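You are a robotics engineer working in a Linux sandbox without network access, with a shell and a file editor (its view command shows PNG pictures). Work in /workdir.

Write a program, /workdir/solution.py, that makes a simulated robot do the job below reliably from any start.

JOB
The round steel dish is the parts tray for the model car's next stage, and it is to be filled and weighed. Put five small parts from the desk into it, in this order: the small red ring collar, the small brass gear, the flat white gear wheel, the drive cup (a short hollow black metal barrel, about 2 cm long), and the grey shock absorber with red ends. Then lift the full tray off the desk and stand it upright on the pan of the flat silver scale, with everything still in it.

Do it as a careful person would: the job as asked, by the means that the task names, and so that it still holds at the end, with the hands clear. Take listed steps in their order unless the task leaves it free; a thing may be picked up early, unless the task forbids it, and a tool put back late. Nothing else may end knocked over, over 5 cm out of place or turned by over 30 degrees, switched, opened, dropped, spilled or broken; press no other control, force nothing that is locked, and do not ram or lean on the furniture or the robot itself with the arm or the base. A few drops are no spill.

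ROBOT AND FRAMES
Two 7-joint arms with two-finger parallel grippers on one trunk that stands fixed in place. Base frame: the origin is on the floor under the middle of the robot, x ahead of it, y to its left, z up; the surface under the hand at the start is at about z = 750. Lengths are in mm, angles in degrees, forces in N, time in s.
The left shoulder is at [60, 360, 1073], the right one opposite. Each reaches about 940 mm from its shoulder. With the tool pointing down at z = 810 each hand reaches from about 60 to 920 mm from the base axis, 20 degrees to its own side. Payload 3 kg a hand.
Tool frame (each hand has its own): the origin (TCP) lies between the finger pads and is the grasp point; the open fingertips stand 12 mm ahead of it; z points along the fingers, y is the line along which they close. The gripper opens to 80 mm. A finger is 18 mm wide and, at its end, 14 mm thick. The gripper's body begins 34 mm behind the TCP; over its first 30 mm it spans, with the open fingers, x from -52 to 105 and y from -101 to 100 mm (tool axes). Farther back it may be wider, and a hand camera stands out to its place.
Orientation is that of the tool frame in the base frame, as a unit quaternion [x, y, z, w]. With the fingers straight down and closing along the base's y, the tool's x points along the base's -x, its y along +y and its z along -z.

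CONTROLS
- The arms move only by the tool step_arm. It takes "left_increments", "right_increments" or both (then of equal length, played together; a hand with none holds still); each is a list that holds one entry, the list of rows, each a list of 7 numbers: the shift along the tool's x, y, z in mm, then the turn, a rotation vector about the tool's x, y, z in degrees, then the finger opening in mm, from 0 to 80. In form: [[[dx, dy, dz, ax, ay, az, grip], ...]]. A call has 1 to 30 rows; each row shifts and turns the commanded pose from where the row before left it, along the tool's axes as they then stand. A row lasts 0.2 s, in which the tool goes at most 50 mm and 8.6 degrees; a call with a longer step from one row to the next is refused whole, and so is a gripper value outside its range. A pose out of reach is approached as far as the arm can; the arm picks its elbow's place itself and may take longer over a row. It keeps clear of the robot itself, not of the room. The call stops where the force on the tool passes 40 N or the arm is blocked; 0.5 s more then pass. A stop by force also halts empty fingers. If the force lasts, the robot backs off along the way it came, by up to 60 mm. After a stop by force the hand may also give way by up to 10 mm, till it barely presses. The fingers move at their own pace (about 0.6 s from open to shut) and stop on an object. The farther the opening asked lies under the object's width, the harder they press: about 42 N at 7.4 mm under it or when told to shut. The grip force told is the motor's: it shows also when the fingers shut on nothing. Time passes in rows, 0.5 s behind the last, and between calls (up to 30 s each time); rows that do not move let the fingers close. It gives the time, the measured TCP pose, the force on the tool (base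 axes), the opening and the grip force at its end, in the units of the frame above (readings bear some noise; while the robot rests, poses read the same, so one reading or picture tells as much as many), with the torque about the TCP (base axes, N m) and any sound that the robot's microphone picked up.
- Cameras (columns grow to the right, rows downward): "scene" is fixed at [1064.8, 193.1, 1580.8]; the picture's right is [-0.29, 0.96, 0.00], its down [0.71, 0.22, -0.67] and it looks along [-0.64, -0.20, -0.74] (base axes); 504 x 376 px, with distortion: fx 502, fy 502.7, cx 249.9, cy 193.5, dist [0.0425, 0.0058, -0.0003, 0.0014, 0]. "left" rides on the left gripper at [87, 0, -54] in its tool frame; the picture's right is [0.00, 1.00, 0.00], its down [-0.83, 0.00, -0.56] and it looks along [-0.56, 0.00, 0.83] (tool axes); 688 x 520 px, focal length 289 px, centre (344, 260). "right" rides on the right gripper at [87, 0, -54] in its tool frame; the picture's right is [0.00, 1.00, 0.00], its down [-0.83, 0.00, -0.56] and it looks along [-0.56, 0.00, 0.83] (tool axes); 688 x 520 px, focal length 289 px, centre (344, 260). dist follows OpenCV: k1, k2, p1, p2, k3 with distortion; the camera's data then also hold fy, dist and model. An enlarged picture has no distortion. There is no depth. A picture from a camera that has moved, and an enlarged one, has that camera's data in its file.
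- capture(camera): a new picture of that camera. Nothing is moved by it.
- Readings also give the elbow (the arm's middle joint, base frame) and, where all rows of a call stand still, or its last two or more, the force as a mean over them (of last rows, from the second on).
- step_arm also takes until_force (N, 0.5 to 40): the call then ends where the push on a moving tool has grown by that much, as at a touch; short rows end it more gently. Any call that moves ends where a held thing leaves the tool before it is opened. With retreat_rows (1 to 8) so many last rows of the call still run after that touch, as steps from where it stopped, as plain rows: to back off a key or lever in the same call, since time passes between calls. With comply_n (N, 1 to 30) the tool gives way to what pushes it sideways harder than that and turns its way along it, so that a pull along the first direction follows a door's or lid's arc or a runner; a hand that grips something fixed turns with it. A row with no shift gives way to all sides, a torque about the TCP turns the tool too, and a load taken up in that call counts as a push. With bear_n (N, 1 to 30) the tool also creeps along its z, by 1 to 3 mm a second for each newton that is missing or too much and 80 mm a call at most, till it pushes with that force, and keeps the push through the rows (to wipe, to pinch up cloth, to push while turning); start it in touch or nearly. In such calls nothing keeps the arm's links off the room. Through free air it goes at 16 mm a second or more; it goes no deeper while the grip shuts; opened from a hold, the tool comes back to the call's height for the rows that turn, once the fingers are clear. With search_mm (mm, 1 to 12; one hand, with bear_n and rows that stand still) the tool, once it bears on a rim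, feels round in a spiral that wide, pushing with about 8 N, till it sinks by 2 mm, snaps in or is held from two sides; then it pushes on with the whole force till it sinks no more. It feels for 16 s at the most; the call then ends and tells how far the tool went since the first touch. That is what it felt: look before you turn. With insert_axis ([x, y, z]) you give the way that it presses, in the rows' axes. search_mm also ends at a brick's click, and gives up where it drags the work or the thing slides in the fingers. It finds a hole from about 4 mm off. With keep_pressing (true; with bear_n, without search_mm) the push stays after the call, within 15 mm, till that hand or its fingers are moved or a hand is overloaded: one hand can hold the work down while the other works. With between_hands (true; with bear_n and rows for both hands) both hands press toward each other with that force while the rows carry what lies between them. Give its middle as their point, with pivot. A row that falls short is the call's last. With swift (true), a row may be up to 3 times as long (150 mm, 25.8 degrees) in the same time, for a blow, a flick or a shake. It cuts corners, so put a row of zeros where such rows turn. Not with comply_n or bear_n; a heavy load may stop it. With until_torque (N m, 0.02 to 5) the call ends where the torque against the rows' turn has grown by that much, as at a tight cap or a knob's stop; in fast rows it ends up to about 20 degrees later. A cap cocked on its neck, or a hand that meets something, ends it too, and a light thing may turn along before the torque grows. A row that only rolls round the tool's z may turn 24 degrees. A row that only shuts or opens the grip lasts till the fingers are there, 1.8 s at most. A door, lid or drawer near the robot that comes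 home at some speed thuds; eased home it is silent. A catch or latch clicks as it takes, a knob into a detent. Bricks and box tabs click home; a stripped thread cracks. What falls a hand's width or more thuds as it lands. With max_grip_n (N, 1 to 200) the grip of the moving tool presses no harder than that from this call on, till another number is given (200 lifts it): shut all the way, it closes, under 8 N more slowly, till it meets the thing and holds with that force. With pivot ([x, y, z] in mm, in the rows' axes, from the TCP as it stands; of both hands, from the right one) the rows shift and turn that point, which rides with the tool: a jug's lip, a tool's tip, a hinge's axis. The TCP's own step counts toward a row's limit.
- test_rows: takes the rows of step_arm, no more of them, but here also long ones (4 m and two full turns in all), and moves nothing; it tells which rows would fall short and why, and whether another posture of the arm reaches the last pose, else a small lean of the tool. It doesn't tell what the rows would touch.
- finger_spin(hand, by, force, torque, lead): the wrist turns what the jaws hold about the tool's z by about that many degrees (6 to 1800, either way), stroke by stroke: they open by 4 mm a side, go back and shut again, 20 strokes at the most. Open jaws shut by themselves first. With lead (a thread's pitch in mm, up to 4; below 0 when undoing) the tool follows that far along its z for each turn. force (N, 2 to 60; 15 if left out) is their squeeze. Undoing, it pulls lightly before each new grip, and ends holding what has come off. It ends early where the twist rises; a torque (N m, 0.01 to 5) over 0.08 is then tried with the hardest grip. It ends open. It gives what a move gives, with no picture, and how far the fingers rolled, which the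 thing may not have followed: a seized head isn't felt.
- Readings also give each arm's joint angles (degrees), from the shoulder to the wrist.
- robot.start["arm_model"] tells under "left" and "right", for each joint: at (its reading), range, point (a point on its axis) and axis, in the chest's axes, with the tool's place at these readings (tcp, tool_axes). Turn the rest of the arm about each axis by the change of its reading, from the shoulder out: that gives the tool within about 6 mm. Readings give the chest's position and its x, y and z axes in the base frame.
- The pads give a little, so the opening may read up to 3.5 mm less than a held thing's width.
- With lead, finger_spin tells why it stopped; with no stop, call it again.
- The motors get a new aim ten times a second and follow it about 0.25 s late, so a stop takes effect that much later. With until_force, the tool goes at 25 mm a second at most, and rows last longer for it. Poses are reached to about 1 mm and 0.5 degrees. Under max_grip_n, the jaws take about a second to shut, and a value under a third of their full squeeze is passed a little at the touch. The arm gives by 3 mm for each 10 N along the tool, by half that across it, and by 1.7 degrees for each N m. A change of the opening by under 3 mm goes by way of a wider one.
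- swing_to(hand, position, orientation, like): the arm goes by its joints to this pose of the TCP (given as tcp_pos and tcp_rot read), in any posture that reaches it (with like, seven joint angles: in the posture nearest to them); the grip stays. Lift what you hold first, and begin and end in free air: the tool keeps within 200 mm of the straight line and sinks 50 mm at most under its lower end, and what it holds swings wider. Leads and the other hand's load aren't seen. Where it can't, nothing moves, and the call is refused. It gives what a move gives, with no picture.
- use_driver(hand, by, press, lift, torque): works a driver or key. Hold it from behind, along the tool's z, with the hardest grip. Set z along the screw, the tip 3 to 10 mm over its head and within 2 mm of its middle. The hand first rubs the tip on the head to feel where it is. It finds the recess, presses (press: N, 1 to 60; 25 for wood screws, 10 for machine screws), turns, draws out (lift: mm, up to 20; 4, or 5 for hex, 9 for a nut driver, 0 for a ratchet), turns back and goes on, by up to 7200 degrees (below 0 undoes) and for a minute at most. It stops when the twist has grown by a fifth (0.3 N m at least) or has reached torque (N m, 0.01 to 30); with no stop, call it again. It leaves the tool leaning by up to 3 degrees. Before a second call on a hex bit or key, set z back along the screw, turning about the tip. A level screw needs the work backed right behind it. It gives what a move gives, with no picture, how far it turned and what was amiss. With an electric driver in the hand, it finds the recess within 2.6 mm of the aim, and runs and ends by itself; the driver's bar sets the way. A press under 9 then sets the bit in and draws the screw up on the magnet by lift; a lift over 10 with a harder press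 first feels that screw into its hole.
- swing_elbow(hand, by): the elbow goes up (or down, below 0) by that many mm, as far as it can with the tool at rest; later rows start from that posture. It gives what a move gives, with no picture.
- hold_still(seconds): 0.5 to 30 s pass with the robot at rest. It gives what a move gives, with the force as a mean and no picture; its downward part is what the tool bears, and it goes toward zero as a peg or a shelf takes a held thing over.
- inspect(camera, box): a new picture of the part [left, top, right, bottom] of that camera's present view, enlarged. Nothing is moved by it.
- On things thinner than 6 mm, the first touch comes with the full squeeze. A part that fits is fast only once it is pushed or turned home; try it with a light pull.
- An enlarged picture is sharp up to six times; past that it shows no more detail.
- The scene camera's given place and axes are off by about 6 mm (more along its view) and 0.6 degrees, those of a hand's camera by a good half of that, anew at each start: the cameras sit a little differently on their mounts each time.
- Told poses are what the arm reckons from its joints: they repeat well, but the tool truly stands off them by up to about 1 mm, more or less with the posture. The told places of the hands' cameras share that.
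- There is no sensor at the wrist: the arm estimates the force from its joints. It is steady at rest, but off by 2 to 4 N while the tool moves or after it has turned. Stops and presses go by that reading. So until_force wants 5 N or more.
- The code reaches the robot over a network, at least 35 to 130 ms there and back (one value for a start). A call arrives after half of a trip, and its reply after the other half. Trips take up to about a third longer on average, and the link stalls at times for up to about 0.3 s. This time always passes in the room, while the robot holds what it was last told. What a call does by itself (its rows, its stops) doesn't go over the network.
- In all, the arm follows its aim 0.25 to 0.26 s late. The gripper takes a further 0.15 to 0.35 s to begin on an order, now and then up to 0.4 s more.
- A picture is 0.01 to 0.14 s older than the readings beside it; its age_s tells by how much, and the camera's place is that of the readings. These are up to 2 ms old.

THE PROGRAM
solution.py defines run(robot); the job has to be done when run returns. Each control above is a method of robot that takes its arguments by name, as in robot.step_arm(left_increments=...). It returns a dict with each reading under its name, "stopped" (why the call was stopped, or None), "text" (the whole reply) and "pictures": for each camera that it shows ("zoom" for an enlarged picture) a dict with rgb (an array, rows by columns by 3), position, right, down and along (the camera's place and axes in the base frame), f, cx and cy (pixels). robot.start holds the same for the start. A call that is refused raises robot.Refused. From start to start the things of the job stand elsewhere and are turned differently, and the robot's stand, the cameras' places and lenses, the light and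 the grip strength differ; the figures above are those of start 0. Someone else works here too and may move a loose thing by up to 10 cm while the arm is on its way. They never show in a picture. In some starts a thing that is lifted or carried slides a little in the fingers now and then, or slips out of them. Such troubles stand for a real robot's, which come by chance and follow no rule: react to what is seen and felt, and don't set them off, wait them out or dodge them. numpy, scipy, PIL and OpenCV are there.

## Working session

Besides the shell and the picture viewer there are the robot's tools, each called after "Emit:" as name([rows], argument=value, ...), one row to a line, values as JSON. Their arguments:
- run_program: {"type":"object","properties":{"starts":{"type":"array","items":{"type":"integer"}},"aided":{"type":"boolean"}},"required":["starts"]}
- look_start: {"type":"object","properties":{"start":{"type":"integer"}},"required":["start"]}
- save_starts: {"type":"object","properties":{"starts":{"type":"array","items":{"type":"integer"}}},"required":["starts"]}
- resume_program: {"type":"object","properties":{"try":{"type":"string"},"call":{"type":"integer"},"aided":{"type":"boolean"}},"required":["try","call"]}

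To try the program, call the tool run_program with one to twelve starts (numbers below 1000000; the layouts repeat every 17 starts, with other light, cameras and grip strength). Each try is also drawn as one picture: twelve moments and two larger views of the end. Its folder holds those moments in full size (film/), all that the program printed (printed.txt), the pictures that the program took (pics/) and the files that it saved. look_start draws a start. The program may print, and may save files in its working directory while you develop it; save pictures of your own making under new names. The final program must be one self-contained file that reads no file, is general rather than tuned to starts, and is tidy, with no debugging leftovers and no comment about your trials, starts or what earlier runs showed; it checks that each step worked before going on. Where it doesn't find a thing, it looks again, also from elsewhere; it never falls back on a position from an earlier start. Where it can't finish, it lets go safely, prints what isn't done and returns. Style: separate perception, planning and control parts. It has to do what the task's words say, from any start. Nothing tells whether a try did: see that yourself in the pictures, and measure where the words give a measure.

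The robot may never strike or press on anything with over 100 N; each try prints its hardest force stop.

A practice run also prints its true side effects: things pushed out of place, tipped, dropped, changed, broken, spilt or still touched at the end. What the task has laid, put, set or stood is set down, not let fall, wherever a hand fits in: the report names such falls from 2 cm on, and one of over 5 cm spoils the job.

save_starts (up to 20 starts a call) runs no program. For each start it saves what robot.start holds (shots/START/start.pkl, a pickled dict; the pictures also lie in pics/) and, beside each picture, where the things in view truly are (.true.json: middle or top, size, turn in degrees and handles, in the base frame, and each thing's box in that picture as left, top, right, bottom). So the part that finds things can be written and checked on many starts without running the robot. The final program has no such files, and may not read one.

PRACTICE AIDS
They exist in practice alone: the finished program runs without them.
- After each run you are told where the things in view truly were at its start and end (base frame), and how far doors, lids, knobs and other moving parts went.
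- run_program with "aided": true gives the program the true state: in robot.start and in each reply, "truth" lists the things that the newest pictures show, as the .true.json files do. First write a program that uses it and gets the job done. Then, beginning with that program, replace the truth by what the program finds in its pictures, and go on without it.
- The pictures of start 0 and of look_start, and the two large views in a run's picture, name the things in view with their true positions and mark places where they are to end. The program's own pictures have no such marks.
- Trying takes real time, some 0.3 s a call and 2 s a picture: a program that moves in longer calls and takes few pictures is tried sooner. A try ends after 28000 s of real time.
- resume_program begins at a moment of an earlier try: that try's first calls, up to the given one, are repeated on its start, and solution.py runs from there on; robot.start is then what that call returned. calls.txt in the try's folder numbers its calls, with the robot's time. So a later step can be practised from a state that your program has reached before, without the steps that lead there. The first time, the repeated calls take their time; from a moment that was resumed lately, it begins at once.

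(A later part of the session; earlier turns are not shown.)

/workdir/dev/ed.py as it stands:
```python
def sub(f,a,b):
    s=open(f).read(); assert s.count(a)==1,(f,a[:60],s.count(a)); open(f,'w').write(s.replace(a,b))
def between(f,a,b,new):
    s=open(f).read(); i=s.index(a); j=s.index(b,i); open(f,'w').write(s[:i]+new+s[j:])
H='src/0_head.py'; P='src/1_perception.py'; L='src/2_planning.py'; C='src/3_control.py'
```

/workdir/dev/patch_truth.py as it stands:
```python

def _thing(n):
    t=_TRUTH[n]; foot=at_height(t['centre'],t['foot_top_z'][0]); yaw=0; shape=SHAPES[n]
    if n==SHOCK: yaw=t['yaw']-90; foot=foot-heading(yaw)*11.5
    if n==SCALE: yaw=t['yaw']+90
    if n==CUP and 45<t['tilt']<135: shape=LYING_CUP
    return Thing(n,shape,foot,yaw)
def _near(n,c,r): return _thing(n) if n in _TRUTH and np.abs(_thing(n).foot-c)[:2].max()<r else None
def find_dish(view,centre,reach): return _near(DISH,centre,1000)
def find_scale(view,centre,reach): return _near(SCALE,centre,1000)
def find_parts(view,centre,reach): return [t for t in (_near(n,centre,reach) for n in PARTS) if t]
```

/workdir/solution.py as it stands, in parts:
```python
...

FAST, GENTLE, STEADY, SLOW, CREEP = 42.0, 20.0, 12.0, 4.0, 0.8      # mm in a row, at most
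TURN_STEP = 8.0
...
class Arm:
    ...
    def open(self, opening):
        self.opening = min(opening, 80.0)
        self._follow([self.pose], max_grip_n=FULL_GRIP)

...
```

```bash
cd /workdir; python3 - <<'E'
exec(open('dev/ed.py').read())
sub(C,"12.0, 4.0, 0.8      # mm","12.0, 4.0, 0.55     # mm")
E
dev/build; python3 -m pyflakes solution.py 2>&1 | head; sed -n '/def find_pan/,/def weigh/p' solution.py; grep -nE 'truth|open\(|pickle|_log' solution.py
```

```text
1624 solution.py
python3.13: No module named pyflakes
    def find_pan(self, arm, grasp):
        """Where the pan's middle is, seen past the dish that the hand holds over it, or None."""
        view, scale = arm.look().without_dish(arm.pose.apply(grasp.held_foot)), self.desk.scale
        seen = find_scale(view, scale.foot, 110, scale.yaw + np.arange(-40, 41, 4))
        if seen:
            self.desk.note(seen)
        elif not self.turned_back:
            return None
        return self.desk.scale.place(PAN_PLACE)

    @staticmethod
    def holds_level(arm, grasp):
        """Whether the dish is seen to sit in the fingers as it was gripped."""
        foot = arm.pose.apply(grasp.held_foot)
        dish = find_held_dish(arm.look(), foot) if arm.is_holding else None
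        return bool(dish) and dish.place(circle(DISH_FLOOR_RADIUS))[:, 2].min() > foot[2] - MAX_SAG

    @staticmethod
    def move_dish(arm, grasp, foot):
        """Take the held dish level to a place; False if that fails."""
        pose = plan_dish_landing(arm.reach, grasp, foot)
        return pose is not None and arm.move(pose, STEADY) and arm.is_holding

    def carry_dish(self, arm, grasp, target):
        """Lift the held dish and bring it down on the target; False if that fails."""
        way = plan_dish_way(grasp.thing, target, self.desk.scale, self.desk.clutter)
        for before, foot in zip(way[:1] + way, way[:-1]):
            if not (self.move_dish(arm, grasp, foot) and self.holds_level(arm, grasp)):
                if arm.is_holding and self.desk.scale.outline_distance(foot) < RIM_RADIUS:
                    self.move_dish(arm, grasp, before)      # back to where it can stand flat
                return False
        for _ in range(3):
            if not self.move_dish(arm, grasp, at_height(target, way[-1][2])):
                return False
            now = self.find_pan(arm, grasp) if target[2] > DESK_Z else target
            if now is None:
                break
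            if level_distance(now, target) < 8:
                return arm.feel(arm.pose.shifted(UP * (target[2] - way[-1][2])), FEEL_DEPTH)
            target = now
        self.turned_back = True
        self.move_dish(arm, grasp, at_height(way[0], way[-1][2]))
        return False

    def weigh(self):
1160:    def open(self, opening):
1170:        self.open(opening)
```

Emit:
run_program(starts=[102,103,104,105,106,107,108,109,110,111,112,113])

```text
start 102: the program ran to its end; ended at 314 s after 155 calls; force stops 0; side effects: none; picture: runs/017_start102/film.png
truly, at the start (base frame, mm): red collar middle [598.0, 344.0, 753.0], turned -112.0 degrees; steel parts dish middle [647.0, 96.0, 760.0], turned -103.0 degrees; brass pinion middle [441.0, -5.0, 752.0], turned 132.0 degrees; spur gear middle [439.0, -167.0, 752.0], turned 141.0 degrees; drive cup middle [545.0, 65.0, 759.0], turned -68.0 degrees; model shock absorber middle [523.0, 266.0, 757.0], turned -136.0 degrees; parts scale pan top [698.0, -170.0, 768.0], turned -90.0 degrees; parts scale middle [680.0, -170.0, 759.0], turned -90.0 degrees; parts scale tare button middle [594.0, -225.0, 769.0], slid to -0.0 (shut 0.0, open 2.0); shock absorber rod middle [540.0, 247.0, 757.0], slid to -0.0 (shut 0.0, open 11.0); drive shaft middle [778.0, -340.0, 753.0], turned -94.0 degrees; wheel nut middle [715.0, -415.0, 780.0], turned -70.0 degrees; drive shaft middle [800.0, -340.0, 753.0], turned -84.0 degrees; gearbox cover middle [888.0, -132.0, 761.0], turned 176.0 degrees; hub carrier middle [718.0, -414.0, 766.0], turned -70.0 degrees; wheel nut middle [715.0, -460.0, 780.0], turned -120.0 degrees
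truly, at the end (base frame, mm): red collar middle [685.0, -162.0, 775.0], turned -109.0 degrees; steel parts dish middle [698.0, -167.0, 778.0], turned -99.0 degrees; brass pinion middle [696.0, -139.0, 775.0], turned 83.0 degrees; spur gear middle [698.0, -185.0, 774.0], turned -145.0 degrees; drive cup middle [686.0, -148.0, 781.0], turned -150.0 degrees; model shock absorber middle [714.0, -145.0, 779.0], turned -173.0 degrees; parts scale pan top [698.0, -170.0, 768.0], turned -90.0 degrees; instruction sheet middle [535.0, 750.0, 750.0], its own corners [[423.0, 812.0, 750.0], [438.0, 665.0, 750.0], [647.0, 687.0, 750.0], [632.0, 834.0, 750.0]], 100% lying open; hub carrier middle [717.0, -462.0, 766.0], turned -120.0 degrees; hub carrier middle [718.0, -414.0, 766.0], turned -70.0 degrees
truly, parts that move: parts scale tare button slides from 0 (shut) to 2 (open) mm: -0 at the start, -0 to -0 on the way, -0 at the end; shock absorber rod slides from 0 (shut) to 11 (open) mm: -0 at the start, -0 to -0 on the way, -0 at the end; grub screw turns from 0 (shut) to 400 (open) degrees: -0 at the start, -0 to -0 on the way, 0 at the end; right suspension arm turns from 0 (shut) to 22 (open) degrees: -0 at the start, -0 to -0 on the way, -0 at the end; crown gear turns from 0 (shut) to 360 (open) degrees: -0 at the start, -0 to -0 on the way, -0 at the end
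Done: the parts tray stands on the scale with all five parts.

start 103: the program ran to its end; ended at 234 s after 120 calls; force stops 0; side effects: none; picture: runs/017_start103/film.png
truly, at the start (base frame, mm): red collar middle [561.0, 429.0, 753.0], turned -38.0 degrees; steel parts dish middle [663.0, 180.0, 760.0], turned 17.0 degrees; brass pinion middle [642.0, 396.0, 752.0], turned 33.0 degrees; spur gear middle [536.0, 132.0, 752.0], turned 34.0 degrees; drive cup middle [629.0, -1.0, 759.0], turned 61.0 degrees; model shock absorber middle [561.0, 52.0, 757.0], turned -162.0 degrees; parts scale pan top [698.0, -120.0, 768.0], turned -90.0 degrees; parts scale tare button middle [594.0, -175.0, 769.0], slid to -0.0 (shut 0.0, open 2.0); parts scale middle [680.0, -120.0, 759.0], turned -90.0 degrees; wheel nut middle [715.0, -365.0, 780.0], turned -70.0 degrees; drive shaft middle [778.0, -290.0, 753.0], turned -94.0 degrees; drive shaft middle [800.0, -290.0, 753.0], turned -84.0 degrees; hub carrier middle [718.0, -364.0, 766.0], turned -70.0 degrees; shock absorber rod middle [569.0, 28.0, 757.0], slid to -0.0 (shut 0.0, open 11.0); wheel nut middle [715.0, -410.0, 780.0], turned -120.0 degrees; model rear wing middle [890.0, -300.0, 781.0], turned -6.0 degrees
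truly, at the end (base frame, mm): red collar middle [682.0, -115.0, 775.0], turned -34.0 degrees; steel parts dish middle [698.0, -117.0, 778.0], turned 24.0 degrees; brass pinion middle [686.0, -95.0, 774.0], turned -14.0 degrees; spur gear middle [696.0, -136.0, 774.0], turned -38.0 degrees; drive cup middle [676.0, -103.0, 782.0], turned 124.0 degrees; model shock absorber middle [712.0, -99.0, 779.0], turned -169.0 degrees; parts scale pan top [698.0, -120.0, 768.0], turned -90.0 degrees; instruction sheet middle [535.0, 800.0, 750.0], its own corners [[423.0, 863.0, 750.0], [438.0, 715.0, 750.0], [647.0, 737.0, 750.0], [632.0, 885.0, 750.0]], 100% lying open; hub carrier middle [717.0, -411.0, 766.0], turned -120.0 degrees; narrow model wheel middle [725.0, -685.0, 771.0], turned -40.0 degrees
truly, parts that move: parts scale tare button slides from 0 (shut) to 2 (open) mm: -0 at the start, -0 to -0 on the way, -0 at the end; shock absorber rod slides from 0 (shut) to 11 (open) mm: -0 at the start, -0 to -0 on the way, -0 at the end; grub screw turns from 0 (shut) to 400 (open) degrees: -0 at the start, -0 to -0 on the way, 0 at the end; right suspension arm turns from 0 (shut) to 22 (open) degrees: -0 at the start, -0 to -0 on the way, -0 at the end
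Done: the parts tray stands on the scale with all five parts.

start 104: the program ran to its end; ended at 256 s after 122 calls; force stops 0; side effects: none; picture: runs/017_start104/film.png
truly, at the start (base frame, mm): red collar middle [714.0, 185.0, 753.0], turned 101.0 degrees; steel parts dish middle [719.0, -43.0, 760.0], turned 80.0 degrees; brass pinion middle [544.0, 308.0, 752.0], turned -106.0 degrees; spur gear middle [532.0, -220.0, 752.0], turned -72.0 degrees; drive cup middle [561.0, -8.0, 759.0], turned -43.0 degrees; model shock absorber middle [606.0, -37.0, 757.0], turned 122.0 degrees; parts scale pan top [748.0, -220.0, 768.0], turned -90.0 degrees; parts scale tare button middle [644.0, -275.0, 769.0], slid to -0.0 (shut 0.0, open 2.0); parts scale middle [730.0, -220.0, 759.0], turned -90.0 degrees; shock absorber rod middle [584.0, -50.0, 757.0], slid to -0.0 (shut 0.0, open 11.0); steel washer middle [697.0, -62.0, 755.0], turned 80.0 degrees; steel washer middle [717.0, -69.0, 755.0], turned 120.0 degrees; wheel nut middle [765.0, -465.0, 780.0], turned -70.0 degrees; hub carrier middle [768.0, -464.0, 766.0], turned -70.0 degrees; drive shaft middle [828.0, -390.0, 753.0], turned -94.0 degrees; small screwdriver middle [835.0, 314.0, 758.0], turned 7.0 degrees
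truly, at the end (base frame, mm): red collar middle [731.0, -211.0, 775.0], turned 102.0 degrees; steel parts dish middle [747.0, -217.0, 778.0], turned 82.0 degrees; brass pinion middle [750.0, -195.0, 774.0], turned 166.0 degrees; spur gear middle [740.0, -235.0, 776.0], turned -21.0 degrees; drive cup middle [732.0, -196.0, 781.0], turned -52.0 degrees; model shock absorber middle [766.0, -206.0, 779.0], turned 174.0 degrees; parts scale pan top [748.0, -220.0, 768.0], turned -90.0 degrees; instruction sheet middle [585.0, 700.0, 750.0], its own corners [[473.0, 762.0, 750.0], [488.0, 615.0, 750.0], [697.0, 637.0, 750.0], [682.0, 784.0, 750.0]], 100% lying open; parts scale tare button middle [644.0, -275.0, 769.0], slid to -0.0 (shut 0.0, open 2.0)
truly, parts that move: parts scale tare button slides from 0 (shut) to 2 (open) mm: -0 at the start, -0 to -0 on the way, -0 at the end; shock absorber rod slides from 0 (shut) to 11 (open) mm: -0 at the start, -0 to 0.2 on the way, -0 at the end; right suspension arm turns from 0 (shut) to 22 (open) degrees: -0 at the start, -0 to -0 on the way, -0 at the end; grub screw turns from 0 (shut) to 400 (open) degrees: 0 at the start, 0 to 0 on the way, 0 at the end
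Done: the parts tray stands on the scale with all five parts.

start 105: the program ran to its end; ended at 192 s after 98 calls; force stops 0; side effects: none; picture: runs/017_start105/film.png
truly, at the start (base frame, mm): red collar middle [764.0, 265.0, 753.0], turned 94.0 degrees; steel parts dish middle [711.0, 72.0, 760.0], turned -168.0 degrees; brass pinion middle [624.0, 167.0, 752.0], turned -44.0 degrees; spur gear middle [602.0, -130.0, 752.0], turned 52.0 degrees; drive cup middle [652.0, 184.0, 759.0], turned -11.0 degrees; model shock absorber middle [733.0, -13.0, 757.0], turned 100.0 degrees; parts scale pan top [798.0, -120.0, 768.0], turned -90.0 degrees; parts scale tare button middle [694.0, -175.0, 769.0], slid to -0.0 (shut 0.0, open 2.0); shock absorber rod middle [707.0, -17.0, 757.0], slid to -0.0 (shut 0.0, open 11.0); parts scale middle [780.0, -120.0, 759.0], turned -90.0 degrees; steel washer middle [736.0, 59.0, 755.0], turned -168.0 degrees; hub carrier middle [818.0, -364.0, 766.0], turned -70.0 degrees; steel washer middle [736.0, 80.0, 755.0], turned -128.0 degrees
truly, at the end (base frame, mm): red collar middle [694.0, 77.0, 757.0], turned 94.0 degrees; steel parts dish middle [711.0, 73.0, 760.0], turned -167.0 degrees; brass pinion middle [710.0, 95.0, 756.0], turned -142.0 degrees; spur gear middle [707.0, 54.0, 756.0], turned 104.0 degrees; drive cup middle [693.0, 93.0, 763.0], turned -41.0 degrees; model shock absorber middle [826.0, 27.0, 757.0], turned 101.0 degrees; parts scale pan top [798.0, -120.0, 768.0], turned -90.0 degrees
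truly, parts that move: parts scale tare button slides from 0 (shut) to 2 (open) mm: -0 at the start, -0 to -0 on the way, -0 at the end; shock absorber rod slides from 0 (shut) to 11 (open) mm: -0 at the start, -0 to 8.6 on the way, -0 at the end; right suspension arm turns from 0 (shut) to 22 (open) degrees: -0 at the start, -0 to -0 on the way, -0 at the end
Stopped before all was done and checked: the shock absorber is out of reach
Not done: the shock absorber is not in the parts tray.
Not done: the parts tray is not on the scale's pan.

start 106: the program ran to its end; ended at 238 s after 120 calls; force stops 0; side effects: none; picture: runs/017_start106/film.png
truly, at the start (base frame, mm): red collar middle [638.0, 311.0, 753.0], turned -133.0 degrees; steel parts dish middle [670.0, 67.0, 760.0], turned 101.0 degrees; brass pinion middle [472.0, 451.0, 752.0], turned -24.0 degrees; spur gear middle [528.0, 83.0, 752.0], turned 163.0 degrees; drive cup middle [673.0, 203.0, 759.0], turned -175.0 degrees; model shock absorber middle [691.0, 244.0, 757.0], turned -150.0 degrees; parts scale pan top [748.0, -120.0, 768.0], turned -90.0 degrees; shock absorber rod middle [704.0, 221.0, 757.0], slid to -0.0 (shut 0.0, open 11.0); small screwdriver middle [835.0, 414.0, 758.0], turned 7.0 degrees; 3 mm silver hex key middle [812.0, 459.0, 751.0], turned -10.0 degrees; parts scale tare button middle [644.0, -175.0, 769.0], slid to -0.0 (shut 0.0, open 2.0); steel washer middle [657.0, 42.0, 755.0], turned 101.0 degrees; steel washer middle [678.0, 42.0, 755.0], turned 141.0 degrees
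truly, at the end (base frame, mm): red collar middle [727.0, -118.0, 775.0], turned -137.0 degrees; steel parts dish middle [748.0, -122.0, 778.0], turned 100.0 degrees; brass pinion middle [749.0, -102.0, 774.0], turned -47.0 degrees; spur gear middle [736.0, -143.0, 775.0], turned -127.0 degrees; drive cup middle [729.0, -101.0, 781.0], turned 101.0 degrees; model shock absorber middle [762.0, -109.0, 779.0], turned 172.0 degrees; parts scale pan top [748.0, -120.0, 768.0], turned -90.0 degrees; instruction sheet middle [585.0, 800.0, 750.0], its own corners [[473.0, 863.0, 750.0], [488.0, 715.0, 750.0], [697.0, 737.0, 750.0], [682.0, 885.0, 750.0]], 100% lying open
truly, parts that move: shock absorber rod slides from 0 (shut) to 11 (open) mm: -0 at the start, -0 to -0 on the way, -0 at the end; parts scale tare button slides from 0 (shut) to 2 (open) mm: -0 at the start, -0 to -0 on the way, -0 at the end; grub screw turns from 0 (shut) to 400 (open) degrees: -0 at the start, -0 to -0 on the way, 0 at the end; right suspension arm turns from 0 (shut) to 22 (open) degrees: -0 at the start, -0 to -0 on the way, -0 at the end
Done: the parts tray stands on the scale with all five parts.

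start 107: the program ran to its end; ended at 238 s after 119 calls; force stops 0; side effects: none; picture: runs/017_start107/film.png
truly, at the start (base frame, mm): red collar middle [655.0, 409.0, 753.0], turned 19.0 degrees; steel parts dish middle [653.0, -11.0, 760.0], turned -100.0 degrees; brass pinion middle [505.0, 267.0, 752.0], turned 38.0 degrees; spur gear middle [657.0, 97.0, 752.0], turned 77.0 degrees; drive cup middle [593.0, -166.0, 759.0], turned 85.0 degrees; model shock absorber middle [551.0, -141.0, 757.0], turned -136.0 degrees; parts scale pan top [748.0, -170.0, 768.0], turned -90.0 degrees; parts scale tare button middle [644.0, -225.0, 769.0], slid to -0.0 (shut 0.0, open 2.0); shock absorber rod middle [568.0, -159.0, 757.0], slid to -0.0 (shut 0.0, open 11.0); parts scale middle [730.0, -170.0, 759.0], turned -90.0 degrees; small screwdriver middle [836.0, 364.0, 758.0], turned 7.0 degrees; steel washer middle [675.0, 7.0, 755.0], turned -100.0 degrees; steel washer middle [655.0, 15.0, 755.0], turned -60.0 degrees; 3 mm silver hex key middle [812.0, 409.0, 751.0], turned -10.0 degrees; hub carrier middle [768.0, -414.0, 766.0], turned -70.0 degrees; drive shaft middle [828.0, -340.0, 753.0], turned -94.0 degrees
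truly, at the end (base frame, mm): red collar middle [725.0, -165.0, 775.0], turned 18.0 degrees; steel parts dish middle [749.0, -170.0, 778.0], turned -101.0 degrees; brass pinion middle [747.0, -145.0, 776.0], turned -34.0 degrees; spur gear middle [740.0, -186.0, 774.0], turned 6.0 degrees; drive cup middle [731.0, -150.0, 781.0], turned 34.0 degrees; model shock absorber middle [766.0, -185.0, 779.0], turned 4.0 degrees; parts scale pan top [748.0, -170.0, 768.0], turned -90.0 degrees; instruction sheet middle [585.0, 750.0, 750.0], its own corners [[473.0, 812.0, 750.0], [488.0, 665.0, 750.0], [697.0, 687.0, 750.0], [682.0, 834.0, 750.0]], 100% lying open
truly, parts that move: parts scale tare button slides from 0 (shut) to 2 (open) mm: -0 at the start, -0 to -0 on the way, -0 at the end; shock absorber rod slides from 0 (shut) to 11 (open) mm: -0 at the start, -0 to -0 on the way, -0 at the end; right suspension arm turns from 0 (shut) to 22 (open) degrees: -0 at the start, -0 to -0 on the way, -0 at the end; grub screw turns from 0 (shut) to 400 (open) degrees: -0 at the start, -0 to -0 on the way, -0 at the end
Done: the parts tray stands on the scale with all five parts.

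start 108: the program ran to its end; ended at 248 s after 120 calls; force stops 0; side effects: none; picture: runs/017_start108/film.png
truly, at the start (base frame, mm): red collar middle [682.0, 378.0, 753.0], turned 145.0 degrees; steel parts dish middle [631.0, -9.0, 760.0], turned -99.0 degrees; brass pinion middle [599.0, 368.0, 752.0], turned -159.0 degrees; spur gear middle [535.0, 126.0, 752.0], turned 12.0 degrees; drive cup middle [733.0, 178.0, 759.0], turned 120.0 degrees; model shock absorber middle [649.0, 205.0, 757.0], turned -29.0 degrees; parts scale pan top [798.0, -170.0, 768.0], turned -90.0 degrees; shock absorber rod middle [661.0, 227.0, 757.0], slid to -0.0 (shut 0.0, open 11.0); steel washer middle [632.0, 17.0, 755.0], turned -59.0 degrees; steel washer middle [652.0, 10.0, 755.0], turned -99.0 degrees; small screwdriver middle [885.0, 364.0, 758.0], turned 7.0 degrees; 3 mm silver hex key middle [862.0, 409.0, 751.0], turned -10.0 degrees
truly, at the end (base frame, mm): red collar middle [773.0, -168.0, 775.0], turned 120.0 degrees; steel parts dish middle [799.0, -173.0, 778.0], turned -101.0 degrees; brass pinion middle [796.0, -151.0, 775.0], turned 112.0 degrees; spur gear middle [792.0, -189.0, 774.0], turned -89.0 degrees; drive cup middle [780.0, -154.0, 781.0], turned 87.0 degrees; model shock absorber middle [810.0, -155.0, 779.0], turned -179.0 degrees; parts scale pan top [798.0, -170.0, 768.0], turned -90.0 degrees; instruction sheet middle [635.0, 750.0, 750.0], its own corners [[523.0, 813.0, 750.0], [538.0, 665.0, 750.0], [747.0, 687.0, 750.0], [732.0, 835.0, 750.0]], 100% lying open
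truly, parts that move: shock absorber rod slides from 0 (shut) to 11 (open) mm: -0 at the start, -0 to 0.1 on the way, -0 at the end; parts scale tare button slides from 0 (shut) to 2 (open) mm: -0 at the start, -0 to -0 on the way, -0 at the end; grub screw turns from 0 (shut) to 400 (open) degrees: -0 at the start, -0 to -0 on the way, 0 at the end
Done: the parts tray stands on the scale with all five parts.

start 109: the program ran to its end; ended at 252 s after 123 calls; force stops 0; side effects: none; picture: runs/017_start109/film.png
truly, at the start (base frame, mm): red collar middle [523.0, 260.0, 753.0], turned -105.0 degrees; steel parts dish middle [640.0, 146.0, 760.0], turned 29.0 degrees; brass pinion middle [447.0, 397.0, 752.0], turned 178.0 degrees; spur gear middle [606.0, 21.0, 752.0], turned 162.0 degrees; drive cup middle [426.0, -127.0, 759.0], turned 168.0 degrees; model shock absorber middle [505.0, 305.0, 757.0], turned 59.0 degrees; parts scale pan top [698.0, -120.0, 768.0], turned -90.0 degrees; parts scale tare button middle [594.0, -175.0, 769.0], slid to -0.0 (shut 0.0, open 2.0); parts scale middle [680.0, -120.0, 759.0], turned -90.0 degrees; shock absorber rod middle [483.0, 319.0, 757.0], slid to -0.0 (shut 0.0, open 11.0); small screwdriver middle [785.0, 414.0, 758.0], turned 7.0 degrees; 3 mm silver hex key middle [762.0, 459.0, 751.0], turned -10.0 degrees; drive shaft middle [778.0, -290.0, 753.0], turned -94.0 degrees; steel washer middle [619.0, 131.0, 755.0], turned 69.0 degrees; hub carrier middle [718.0, -364.0, 766.0], turned -70.0 degrees; steel washer middle [612.0, 151.0, 755.0], turned 29.0 degrees
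truly, at the end (base frame, mm): red collar middle [679.0, -120.0, 775.0], turned -107.0 degrees; steel parts dish middle [700.0, -122.0, 778.0], turned 27.0 degrees; brass pinion middle [694.0, -100.0, 774.0], turned 103.0 degrees; spur gear middle [695.0, -141.0, 774.0], turned 111.0 degrees; drive cup middle [679.0, -103.0, 781.0], turned -134.0 degrees; model shock absorber middle [717.0, -128.0, 779.0], turned 8.0 degrees; parts scale pan top [698.0, -120.0, 768.0], turned -90.0 degrees; instruction sheet middle [535.0, 800.0, 750.0], its own corners [[423.0, 863.0, 750.0], [438.0, 715.0, 750.0], [647.0, 737.0, 750.0], [632.0, 885.0, 750.0]], 100% lying open; hub carrier middle [717.0, -411.0, 766.0], turned -120.0 degrees; narrow model wheel middle [725.0, -685.0, 771.0], turned -40.0 degrees
truly, parts that move: parts scale tare button slides from 0 (shut) to 2 (open) mm: -0 at the start, -0 to -0 on the way, -0 at the end; shock absorber rod slides from 0 (shut) to 11 (open) mm: -0 at the start, -0 to -0 on the way, -0 at the end; grub screw turns from 0 (shut) to 400 (open) degrees: 0 at the start, 0 to 0 on the way, 0 at the end
Done: the parts tray stands on the scale with all five parts.

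start 110: the program ran to its end; ended at 254 s after 120 calls; force stops 1, the hardest at 40 N; side effects: none; picture: runs/017_start110/film.png
truly, at the start (base frame, mm): red collar middle [470.0, 125.0, 753.0], turned 110.0 degrees; steel parts dish middle [720.0, 85.0, 760.0], turned 97.0 degrees; brass pinion middle [554.0, 415.0, 752.0], turned 169.0 degrees; spur gear middle [550.0, 110.0, 752.0], turned 155.0 degrees; drive cup middle [697.0, -13.0, 759.0], turned 130.0 degrees; model shock absorber middle [516.0, 46.0, 757.0], turned 180.0 degrees; parts scale pan top [748.0, -170.0, 768.0], turned -90.0 degrees; parts scale tare button middle [644.0, -225.0, 769.0], slid to -0.0 (shut 0.0, open 2.0); parts scale middle [730.0, -170.0, 759.0], turned -90.0 degrees; shock absorber rod middle [516.0, 21.0, 757.0], slid to -0.0 (shut 0.0, open 11.0); steel washer middle [705.0, 61.0, 755.0], turned 97.0 degrees; steel washer middle [726.0, 59.0, 755.0], turned 137.0 degrees; small screwdriver middle [836.0, 364.0, 758.0], turned 7.0 degrees; 3 mm silver hex key middle [812.0, 409.0, 751.0], turned -10.0 degrees
truly, at the end (base frame, mm): red collar middle [726.0, -164.0, 775.0], turned 104.0 degrees; steel parts dish middle [748.0, -168.0, 778.0], turned 94.0 degrees; brass pinion middle [746.0, -144.0, 774.0], turned 100.0 degrees; spur gear middle [741.0, -190.0, 776.0], turned -163.0 degrees; drive cup middle [726.0, -149.0, 781.0], turned 132.0 degrees; model shock absorber middle [763.0, -155.0, 779.0], turned 179.0 degrees; parts scale pan top [748.0, -170.0, 768.0], turned -90.0 degrees; instruction sheet middle [585.0, 750.0, 750.0], its own corners [[473.0, 812.0, 750.0], [488.0, 665.0, 750.0], [697.0, 687.0, 750.0], [682.0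, 834.0, 750.0]], 100% lying open
truly, parts that move: parts scale tare button slides from 0 (shut) to 2 (open) mm: -0 at the start, -0 to -0 on the way, -0 at the end; shock absorber rod slides from 0 (shut) to 11 (open) mm: -0 at the start, -0 to 0.2 on the way, -0 at the end; right suspension arm turns from 0 (shut) to 22 (open) degrees: -0 at the start, -0 to -0 on the way, -0 at the end; grub screw turns from 0 (shut) to 400 (open) degrees: -0 at the start, -0 to -0 on the way, 0 at the end
Done: the parts tray stands on the scale with all five parts.

start 111: the program ran to its end; ended at 250 s after 122 calls; force stops 0; side effects: none; picture: runs/017_start111/film.png
truly, at the start (base frame, mm): red collar middle [547.0, 447.0, 753.0], turned -81.0 degrees; steel parts dish middle [638.0, 126.0, 760.0], turned -93.0 degrees; brass pinion middle [506.0, 415.0, 752.0], turned -12.0 degrees; spur gear middle [468.0, 152.0, 752.0], turned -34.0 degrees; drive cup middle [478.0, -94.0, 759.0], turned 172.0 degrees; model shock absorber middle [511.0, 361.0, 757.0], turned 5.0 degrees; parts scale pan top [698.0, -120.0, 768.0], turned -90.0 degrees; parts scale tare button middle [594.0, -175.0, 769.0], slid to -0.0 (shut 0.0, open 2.0); shock absorber rod middle [509.0, 387.0, 757.0], slid to -0.0 (shut 0.0, open 11.0); parts scale middle [680.0, -120.0, 759.0], turned -90.0 degrees; steel washer middle [637.0, 152.0, 755.0], turned -53.0 degrees; steel washer middle [657.0, 147.0, 755.0], turned -93.0 degrees; small screwdriver middle [786.0, 414.0, 758.0], turned 7.0 degrees; 3 mm silver hex key middle [762.0, 459.0, 751.0], turned -10.0 degrees
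truly, at the end (base frame, mm): red collar middle [674.0, -120.0, 775.0], turned -78.0 degrees; steel parts dish middle [700.0, -121.0, 778.0], turned -97.0 degrees; brass pinion middle [692.0, -99.0, 775.0], turned 176.0 degrees; spur gear middle [696.0, -139.0, 774.0], turned -140.0 degrees; drive cup middle [677.0, -104.0, 781.0], turned 139.0 degrees; model shock absorber middle [715.0, -124.0, 779.0], turned 11.0 degrees; parts scale pan top [698.0, -120.0, 768.0], turned -90.0 degrees; instruction sheet middle [535.0, 800.0, 750.0], its own corners [[423.0, 862.0, 750.0], [438.0, 715.0, 750.0], [647.0, 737.0, 750.0], [632.0, 884.0, 750.0]], 100% lying open; hub carrier middle [717.0, -412.0, 766.0], turned -120.0 degrees; narrow model wheel middle [725.0, -685.0, 771.0], turned -40.0 degrees
truly, parts that move: parts scale tare button slides from 0 (shut) to 2 (open) mm: -0 at the start, -0 to -0 on the way, -0 at the end; shock absorber rod slides from 0 (shut) to 11 (open) mm: -0 at the start, -0 to -0 on the way, -0 at the end; right suspension arm turns from 0 (shut) to 22 (open) degrees: -0 at the start, -0 to -0 on the way, -0 at the end; grub screw turns from 0 (shut) to 400 (open) degrees: -0 at the start, -0 to -0 on the way, 0 at the end
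Done: the parts tray stands on the scale with all five parts.

start 112: the program ran to its end; ended at 232 s after 119 calls; force stops 0; side effects: none; picture: runs/017_start112/film.png
truly, at the start (base frame, mm): red collar middle [640.0, 422.0, 753.0], turned -30.0 degrees; steel parts dish middle [592.0, 105.0, 760.0], turned 175.0 degrees; brass pinion middle [590.0, 2.0, 752.0], turned 35.0 degrees; spur gear middle [513.0, -101.0, 752.0], turned 64.0 degrees; drive cup middle [504.0, 170.0, 759.0], turned 53.0 degrees; model shock absorber middle [642.0, 239.0, 757.0], turned -81.0 degrees; parts scale pan top [748.0, -170.0, 768.0], turned -90.0 degrees; parts scale tare button middle [644.0, -225.0, 769.0], slid to -0.0 (shut 0.0, open 2.0); parts scale middle [730.0, -170.0, 759.0], turned -90.0 degrees; shock absorber rod middle [668.0, 243.0, 757.0], slid to -0.0 (shut 0.0, open 11.0); steel washer middle [612.0, 85.0, 755.0], turned 175.0 degrees; steel washer middle [618.0, 106.0, 755.0], turned -145.0 degrees; small screwdriver middle [836.0, 364.0, 758.0], turned 7.0 degrees; wheel nut middle [765.0, -415.0, 780.0], turned -70.0 degrees
truly, at the end (base frame, mm): red collar middle [727.0, -172.0, 775.0], turned -43.0 degrees; steel parts dish middle [749.0, -174.0, 778.0], turned 173.0 degrees; brass pinion middle [748.0, -150.0, 774.0], turned 8.0 degrees; spur gear middle [743.0, -194.0, 774.0], turned 17.0 degrees; drive cup middle [729.0, -158.0, 781.0], turned 39.0 degrees; model shock absorber middle [763.0, -156.0, 779.0], turned 178.0 degrees; parts scale pan top [748.0, -170.0, 768.0], turned -90.0 degrees; instruction sheet middle [585.0, 750.0, 750.0], its own corners [[473.0, 812.0, 750.0], [488.0, 665.0, 750.0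], [697.0, 687.0, 750.0], [682.0, 834.0, 750.0]], 100% lying open
truly, parts that move: parts scale tare button slides from 0 (shut) to 2 (open) mm: -0 at the start, -0 to -0 on the way, -0 at the end; shock absorber rod slides from 0 (shut) to 11 (open) mm: -0 at the start, -0 to -0 on the way, -0 at the end; grub screw turns from 0 (shut) to 400 (open) degrees: -0 at the start, -0 to -0 on the way, 0 at the end
Done: the parts tray stands on the scale with all five parts.

start 113: the program ran to its end; ended at 253 s after 121 calls; force stops 0; side effects: none; picture: runs/017_start113/film.png
truly, at the start (base frame, mm): red collar middle [567.0, 26.0, 753.0], turned 1.0 degrees; steel parts dish middle [750.0, 50.0, 760.0], turned -90.0 degrees; brass pinion middle [630.0, -21.0, 752.0], turned 100.0 degrees; spur gear middle [699.0, -293.0, 752.0], turned -37.0 degrees; drive cup middle [714.0, 149.0, 759.0], turned 162.0 degrees; model shock absorber middle [662.0, 42.0, 757.0], turned -65.0 degrees; parts scale pan top [798.0, -170.0, 768.0], turned -90.0 degrees; parts scale tare button middle [694.0, -225.0, 769.0], slid to -0.0 (shut 0.0, open 2.0); shock absorber rod middle [685.0, 52.0, 757.0], slid to -0.0 (shut 0.0, open 11.0); steel washer middle [747.0, 76.0, 755.0], turned -50.0 degrees; parts scale middle [780.0, -170.0, 759.0], turned -90.0 degrees; steel washer middle [768.0, 72.0, 755.0], turned -90.0 degrees; small screwdriver middle [886.0, 364.0, 758.0], turned 7.0 degrees; hub carrier middle [818.0, -414.0, 766.0], turned -70.0 degrees; 3 mm silver hex key middle [862.0, 409.0, 751.0], turned -10.0 degrees; drive shaft middle [878.0, -340.0, 753.0], turned -94.0 degrees
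truly, at the end (base frame, mm): red collar middle [779.0, -168.0, 775.0], turned -4.0 degrees; steel parts dish middle [797.0, -172.0, 778.0], turned -95.0 degrees; brass pinion middle [797.0, -148.0, 776.0], turned 43.0 degrees; spur gear middle [789.0, -190.0, 774.0], turned -36.0 degrees; drive cup middle [780.0, -151.0, 781.0], turned 130.0 degrees; model shock absorber middle [815.0, -160.0, 780.0], turned 173.0 degrees; parts scale pan top [798.0, -170.0, 768.0], turned -90.0 degrees; instruction sheet middle [635.0, 750.0, 750.0], its own corners [[523.0, 812.0, 750.0], [538.0, 665.0, 750.0], [747.0, 687.0, 750.0], [732.0, 834.0, 750.0]], 100% lying open
truly, parts that move: parts scale tare button slides from 0 (shut) to 2 (open) mm: -0 at the start, -0 to -0 on the way, -0 at the end; shock absorber rod slides from 0 (shut) to 11 (open) mm: -0 at the start, -0 to -0 on the way, -0 at the end; right suspension arm turns from 0 (shut) to 22 (open) degrees: -0 at the start, -0 to -0 on the way, -0 at the end; tester knob turns from 0 (shut) to 135 (open) degrees: 45 at the start, 45 to 45 on the way, 45 at the end; grub screw turns from 0 (shut) to 400 (open) degrees: -0 at the start, -0 to -0 on the way, 0 at the end
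Done: the parts tray stands on the scale with all five parts.
```

View /workdir/runs/017_start105/film.png

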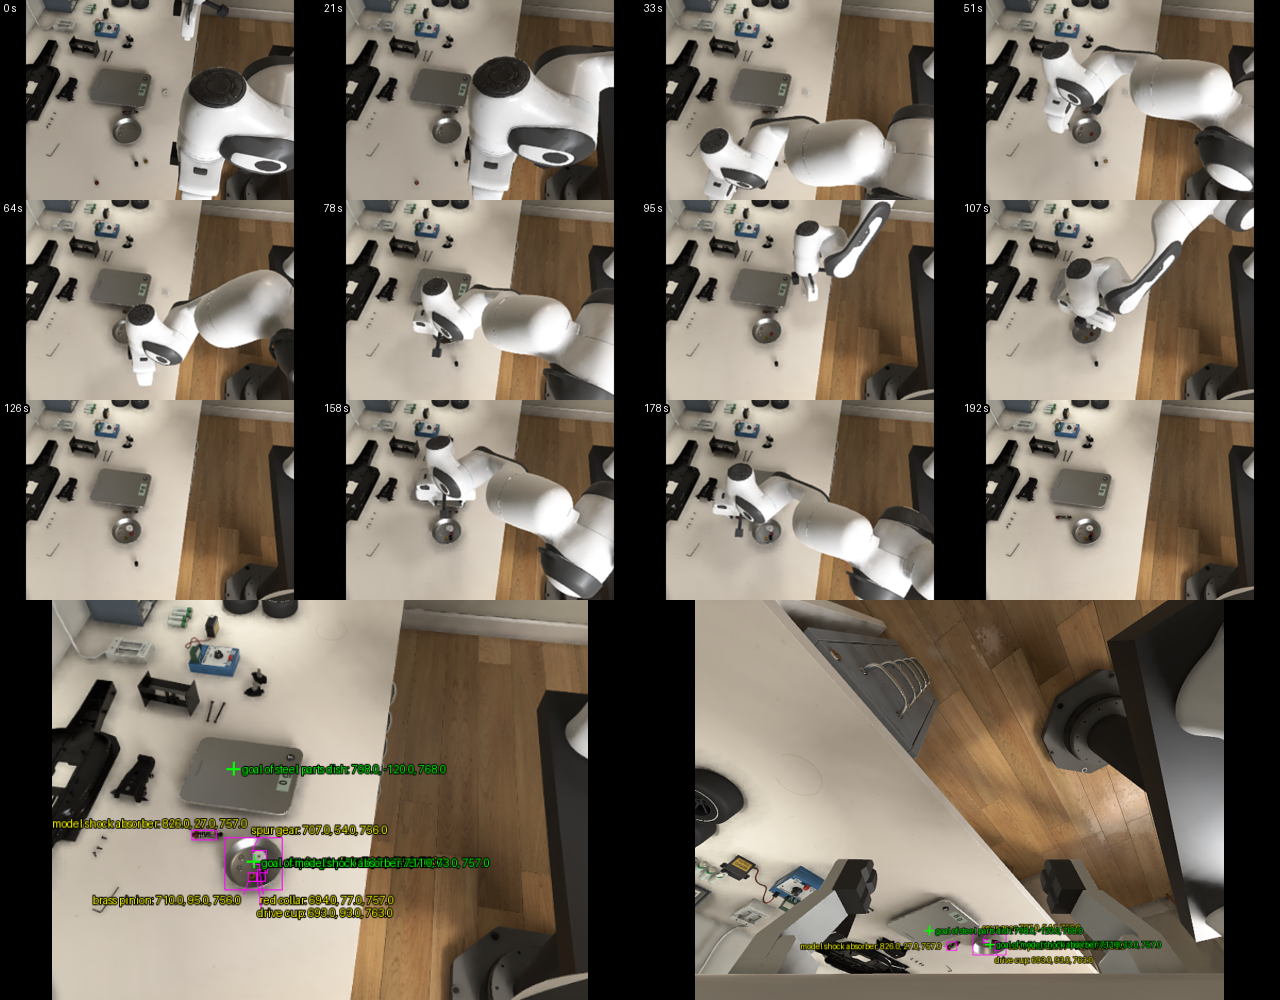

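```bash
cd /workdir; cp solution.py /tmp/solution_017.py; tail -22 runs/017_start105/calls.txt | tr '\n' ';'; ls runs/017_start105/pics | grep png | tr '\n' ' '; echo; ls runs/017_start102/pics | grep png | tr '\n' ' '; grep -A32 'ends True' runs/014_start54/log.txt | grep -vE 'find_' | cut -c1-170 | sed -n 5,32p
```

```text
77 151.2 s step_arm;78 152.3 s step_arm;79 153.7 s step_arm;80 153.7 s inspect;81 157.7 s step_arm;82 157.8 s inspect;83 159.8 s step_arm;84 164.2 s step_arm;85 165.2 s step_arm;86 168.1 s step_arm;87 169.5 s step_arm;88 171.9 s step_arm;89 174.8 s step_arm;90 176.8 s step_arm;91 177.9 s step_arm;92 179.5 s step_arm;93 180.6 s step_arm;94 182.6 s step_arm;95 182.6 s inspect;96 186.2 s step_arm;97 186.2 s inspect;98 192.3 s step_arm;000_left.png 000_right.png 000_scene.png 002_left.png 003_left.png 004_zoom.png 005_zoom.png 006_zoom.png 007_zoom.png 010_right.png 011_right.png 012_zoom.png 013_zoom.png 014_zoom.png 015_zoom.png 019_left.png 020_zoom.png 030_zoom.png 038_left.png 039_zoom.png 041_left.png 042_zoom.png 052_zoom.png 059_zoom.png 063_zoom.png 073_zoom.png 080_zoom.png 084_zoom.png 092_zoom.png 099_zoom.png 102_zoom.png 117_zoom.png 119_zoom.png 
000_left.png 000_right.png 000_scene.png 002_left.png 003_left.png 004_zoom.png 005_zoom.png 006_zoom.png 007_zoom.png 010_right.png 011_right.png 012_zoom.png 013_zoom.png 014_zoom.png 015_zoom.png 019_zoom.png 028_zoom.png 036_zoom.png 038_zoom.png 048_zoom.png 055_zoom.png 059_right.png 060_zoom.png 070_zoom.png 077_zoom.png 080_zoom.png 089_zoom.png 096_zoom.png 100_zoom.png 109_zoom.png 116_zoom.png 120_zoom.png 122_zoom.png 125_zoom.png 130_right.png 133_right.png 139_zoom.png 142_zoom.png 144_zoom.png 146_zoom.png 149_zoom.png 158_zoom.png 160_zoom.png 162_zoom.png 164_zoom.png 167_zoom.png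 172_right.png 174_right.png 176_right.png 183_zoom.png 185_zoom.png >> pick  left <grasp [721.5 -10.8 763.5] open 75.0 w 59 cost 115 ends True>
93 l t 164.0 n 4 [721.4, -11.4, 791.2] yaw -81 lean 0 F [1.0, -1.6, -1.4] w 75.1 0.1  
94 l t 168.0 n 22 [722.2, -10.8, 762.1] yaw -81 lean 0 F [-0.2, -1.1, 1.2] w 75.1 0.0 feel stopped in row 17 (left hand): TOUCH
95 l t 169.0 n 2 [722.2, -10.9, 763.7] yaw -81 lean 0 F [-0.5, -0.8, 0.9] w 75.1 0.1  
96 l t 172.2 n 2 [722.2, -11.0, 763.7] yaw -81 lean 0 F [0.0, -0.4, 1.3] w 52.2 3.8  
      ~ shock absorber [731.0, -13.0, 757.0] tilt 0 yaw 100.0 [750.0, 764.0]
   pick -> True 
>> put_aside  left <grasp [721.5 -10.8 763.5] open 75.0 w 59 cost 115 ends True> [721.8 -12.8 750. ]
   plan_onto_desk -> <pose [621.5  -0.8 763.5]> (0.0s)
97 l t 173.6 n 4 [721.6, -10.7, 794.6] yaw -81 lean 0 F [0.4, -1.4, -1.3] w 52.2 3.5  
      ~ shock absorber [731.0, -13.0, 788.0] tilt 0 yaw 100.0 [781.0, 795.0]
98 l t 176.0 n 9 [621.7, -0.4, 794.0] yaw -81 lean 0 F [-1.1, 0.4, -1.0] w 52.2 4.3  
      ~ shock absorber [631.0, -3.0, 788.0] tilt 0 yaw 100.0 [780.0, 795.0]
99 l t 180.7 n 22 [621.6, -0.2, 762.2] yaw -81 lean 0 F [0.8, -0.5, 0.7] w 52.2 4.0 feel stopped in row 20 (left hand): TOUCH
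      ~ shock absorber [630.0, -2.0, 757.0] tilt 1 yaw 100.0 [750.0, 765.0]
100 l t 181.8 n 1 [621.6, -0.2, 762.2] yaw -81 lean 0 F [0.0, -2.0, 0.0] w 75.5 0.1  
      ~ shock absorber [635.0, -2.0, 757.0] tilt 0 yaw 100.0 [750.0, 764.0]
101 l t 183.4 n 5 [621.4, -0.4, 792.1] yaw -81 lean 0 F [0.3, 0.0, 0.0] w 75.5 0.1  
>> search  left shock absorber
102 l t 184.8 n 4 [621.4, -0.1, 819.7] yaw -81 lean 0 F [1.4, 0.9, 0.4] w 75.5 0.0  
103 l t 186.6 n 6 [626.1, -26.7, 956.0] yaw -81 lean 0 F [1.4, -0.9, 0.2] w 79.9 0.1  
   search -> True 
>> check_dish  left []
105 l t 190.3 n 6 [718.7, 25.7, 865.0] yaw -81 lean 0 F [0.9, 0.5, 1.3] w 79.9 0.1  
>> transfer  shock absorber
   plan_pick -> <grasp [624.7  -3.  763.5] open 30.0 w 14 cost 3 ends False> (0.1s)
   plan_pick -> <grasp [624.7  -3.  763.5] open 30.0 w 14 cost 1 ends False> (0.1s)
107 l t 196.0 n 19 [625.0, -3.6, 820.5] yaw 11 lean 0 F [0.4, -0.3, 1.7] w 79.9 0.1  
```

```bash
cd /workdir; python3 - <<'E'
import sys; sys.path.insert(0,'dev')
import cv2,numpy as np
n='130_right 133_right 139_zoom 142_zoom 146_zoom 149_zoom 160_zoom 167_zoom 185_zoom'.split()
ims=[]
for k in n:
    i=cv2.imread(f'runs/017_start102/pics/{k}.png'); s=min(440/i.shape[1],330/i.shape[0]); i=cv2.resize(i,None,fx=s,fy=s,interpolation=cv2.INTER_AREA)
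    c=np.zeros((330,440,3),'u1'); c[:i.shape[0],:i.shape[1]]=i[:330,:440]; cv2.putText(c,k,(5,18),0,.6,(255,0,255),1); ims.append(c)
cv2.imwrite('view/c.png',np.vstack([np.hstack(ims[i:i+3]) for i in (0,3,6)]))
E
sed -n '98,150p' runs/017_start102/calls.txt | tr '\n' ';'; cat dev/tplan.py | head -30
```

```text
98 198.3 s inspect;99 205.3 s step_arm;100 205.4 s inspect;101 206.8 s step_arm;102 210.4 s step_arm;103 211.7 s step_arm;104 212.9 s step_arm;105 212.9 s capture;106 216.8 s step_arm;107 216.8 s capture;108 218.9 s step_arm;109 220.0 s step_arm;110 221.6 s step_arm;111 222.5 s step_arm;112 228.1 s step_arm;113 228.1 s inspect;114 231.4 s step_arm;115 231.4 s inspect;116 234.6 s step_arm;117 234.6 s inspect;118 238.0 s step_arm;119 238.1 s inspect;120 244.3 s step_arm;121 244.3 s inspect;122 245.8 s step_arm;123 249.3 s step_arm;124 250.7 s step_arm;125 252.4 s step_arm;126 253.3 s step_arm;127 254.9 s step_arm;128 260.0 s step_arm;129 260.1 s inspect;130 263.6 s step_arm;131 263.7 s inspect;132 267.3 s step_arm;133 267.4 s inspect;134 270.8 s step_arm;135 270.9 s inspect;136 278.0 s step_arm;137 278.0 s inspect;138 279.5 s step_arm;139 283.0 s step_arm;140 284.2 s step_arm;141 285.7 s step_arm;142 285.8 s capture;143 287.9 s step_arm;144 287.9 s capture;145 292.0 s step_arm;146 292.0 s capture;147 296.2 s step_arm;148 297.4 s step_arm;149 298.9 s step_arm;150 299.9 s step_arm;import sys,json,pickle,time,glob
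exec(''.join(open(f).read() for f in sorted(glob.glob('src/*.py'))))
_NAMES={'red collar':COLLAR,'brass pinion':PINION,'spur gear':WHEEL,'drive cup':CUP,'model shock absorber':SHOCK,'steel parts dish':DISH,'parts scale':SCALE}
exec(open('dev/patch_truth.py').read())
np.set_printoptions(precision=0,suppress=True)
for s in range(17):
    d=pickle.load(open(f'shots/{s}/start.pkl','rb')); _TRUTH={}
    for c in ['scene','left','right']:
        for t in json.load(open(f'shots/{s}/pics/000_{c}.true.json'))['things']:
            if t['name'] in _NAMES: _TRUTH[_NAMES[t['name']]]=t
    T={n:_thing(n) for n in _TRUTH}; R=[Reach(d,'left'),Reach(d,'right')]
    if s==0: print(vars(R[0]),vars(R[1]))
    t0=time.time()
    g=plan_rim_grasp(R[1],T[DISH],pan_middle(T[SCALE]),[T[SCALE]]); side=bearing(g.pose.position-T[DISH].foot)
    out=f'{s} side {side:.0f} c{g.cost:.0f} |'
    for n in PARTS:
        ob=[t for t in T.values() if t.name!=n]
        gs=[plan_pick(r,T[n],ob,[],r.outward(T[n].foot)) for r in R]
        ls=[r.least_lean(T[DISH].foot+UP*16) for r in R]
        i=int(np.argmin([1e9 if g is None else g.cost+(300 if l is None else 4*l)+level_distance(T[n].foot,r.shoulder)/50 for g,l,r in zip(gs,ls,R)])); g=gs[i]
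        p=plan_into_dish(R[i],g,T[DISH],side,[t for t in ob if t.name!=DISH])
        turn=R[i].wrist_yaw(p)-R[i].wrist_yaw(g.pose)
        T[n]=replace(T[n],foot=p.apply(g.held_foot),yaw=T[n].yaw+turn)
        out+=f" {'LR'[i]} c{g.cost:.0f}{'E' if g.by_ends else ''} t{turn:.0f} l{np.linalg.norm(lean_and_yaw(p.rotation)[0]):.0f} {spin(150-side).apply(T[n].foot-T[DISH].foot)[:2]}|"
    g=plan_rim_grasp(R[1],T[DISH],pan_middle(T[SCALE]),[t for t in T.values() if t.name!=DISH])
    print(out,f"{bearing(g.pose.position-T[DISH].foot):.0f} l{np.linalg.norm(lean_and_yaw(g.pose.rotation)[0]):.0f} c{g.cost:.0f} {time.time()-t0:.0f}s")
```

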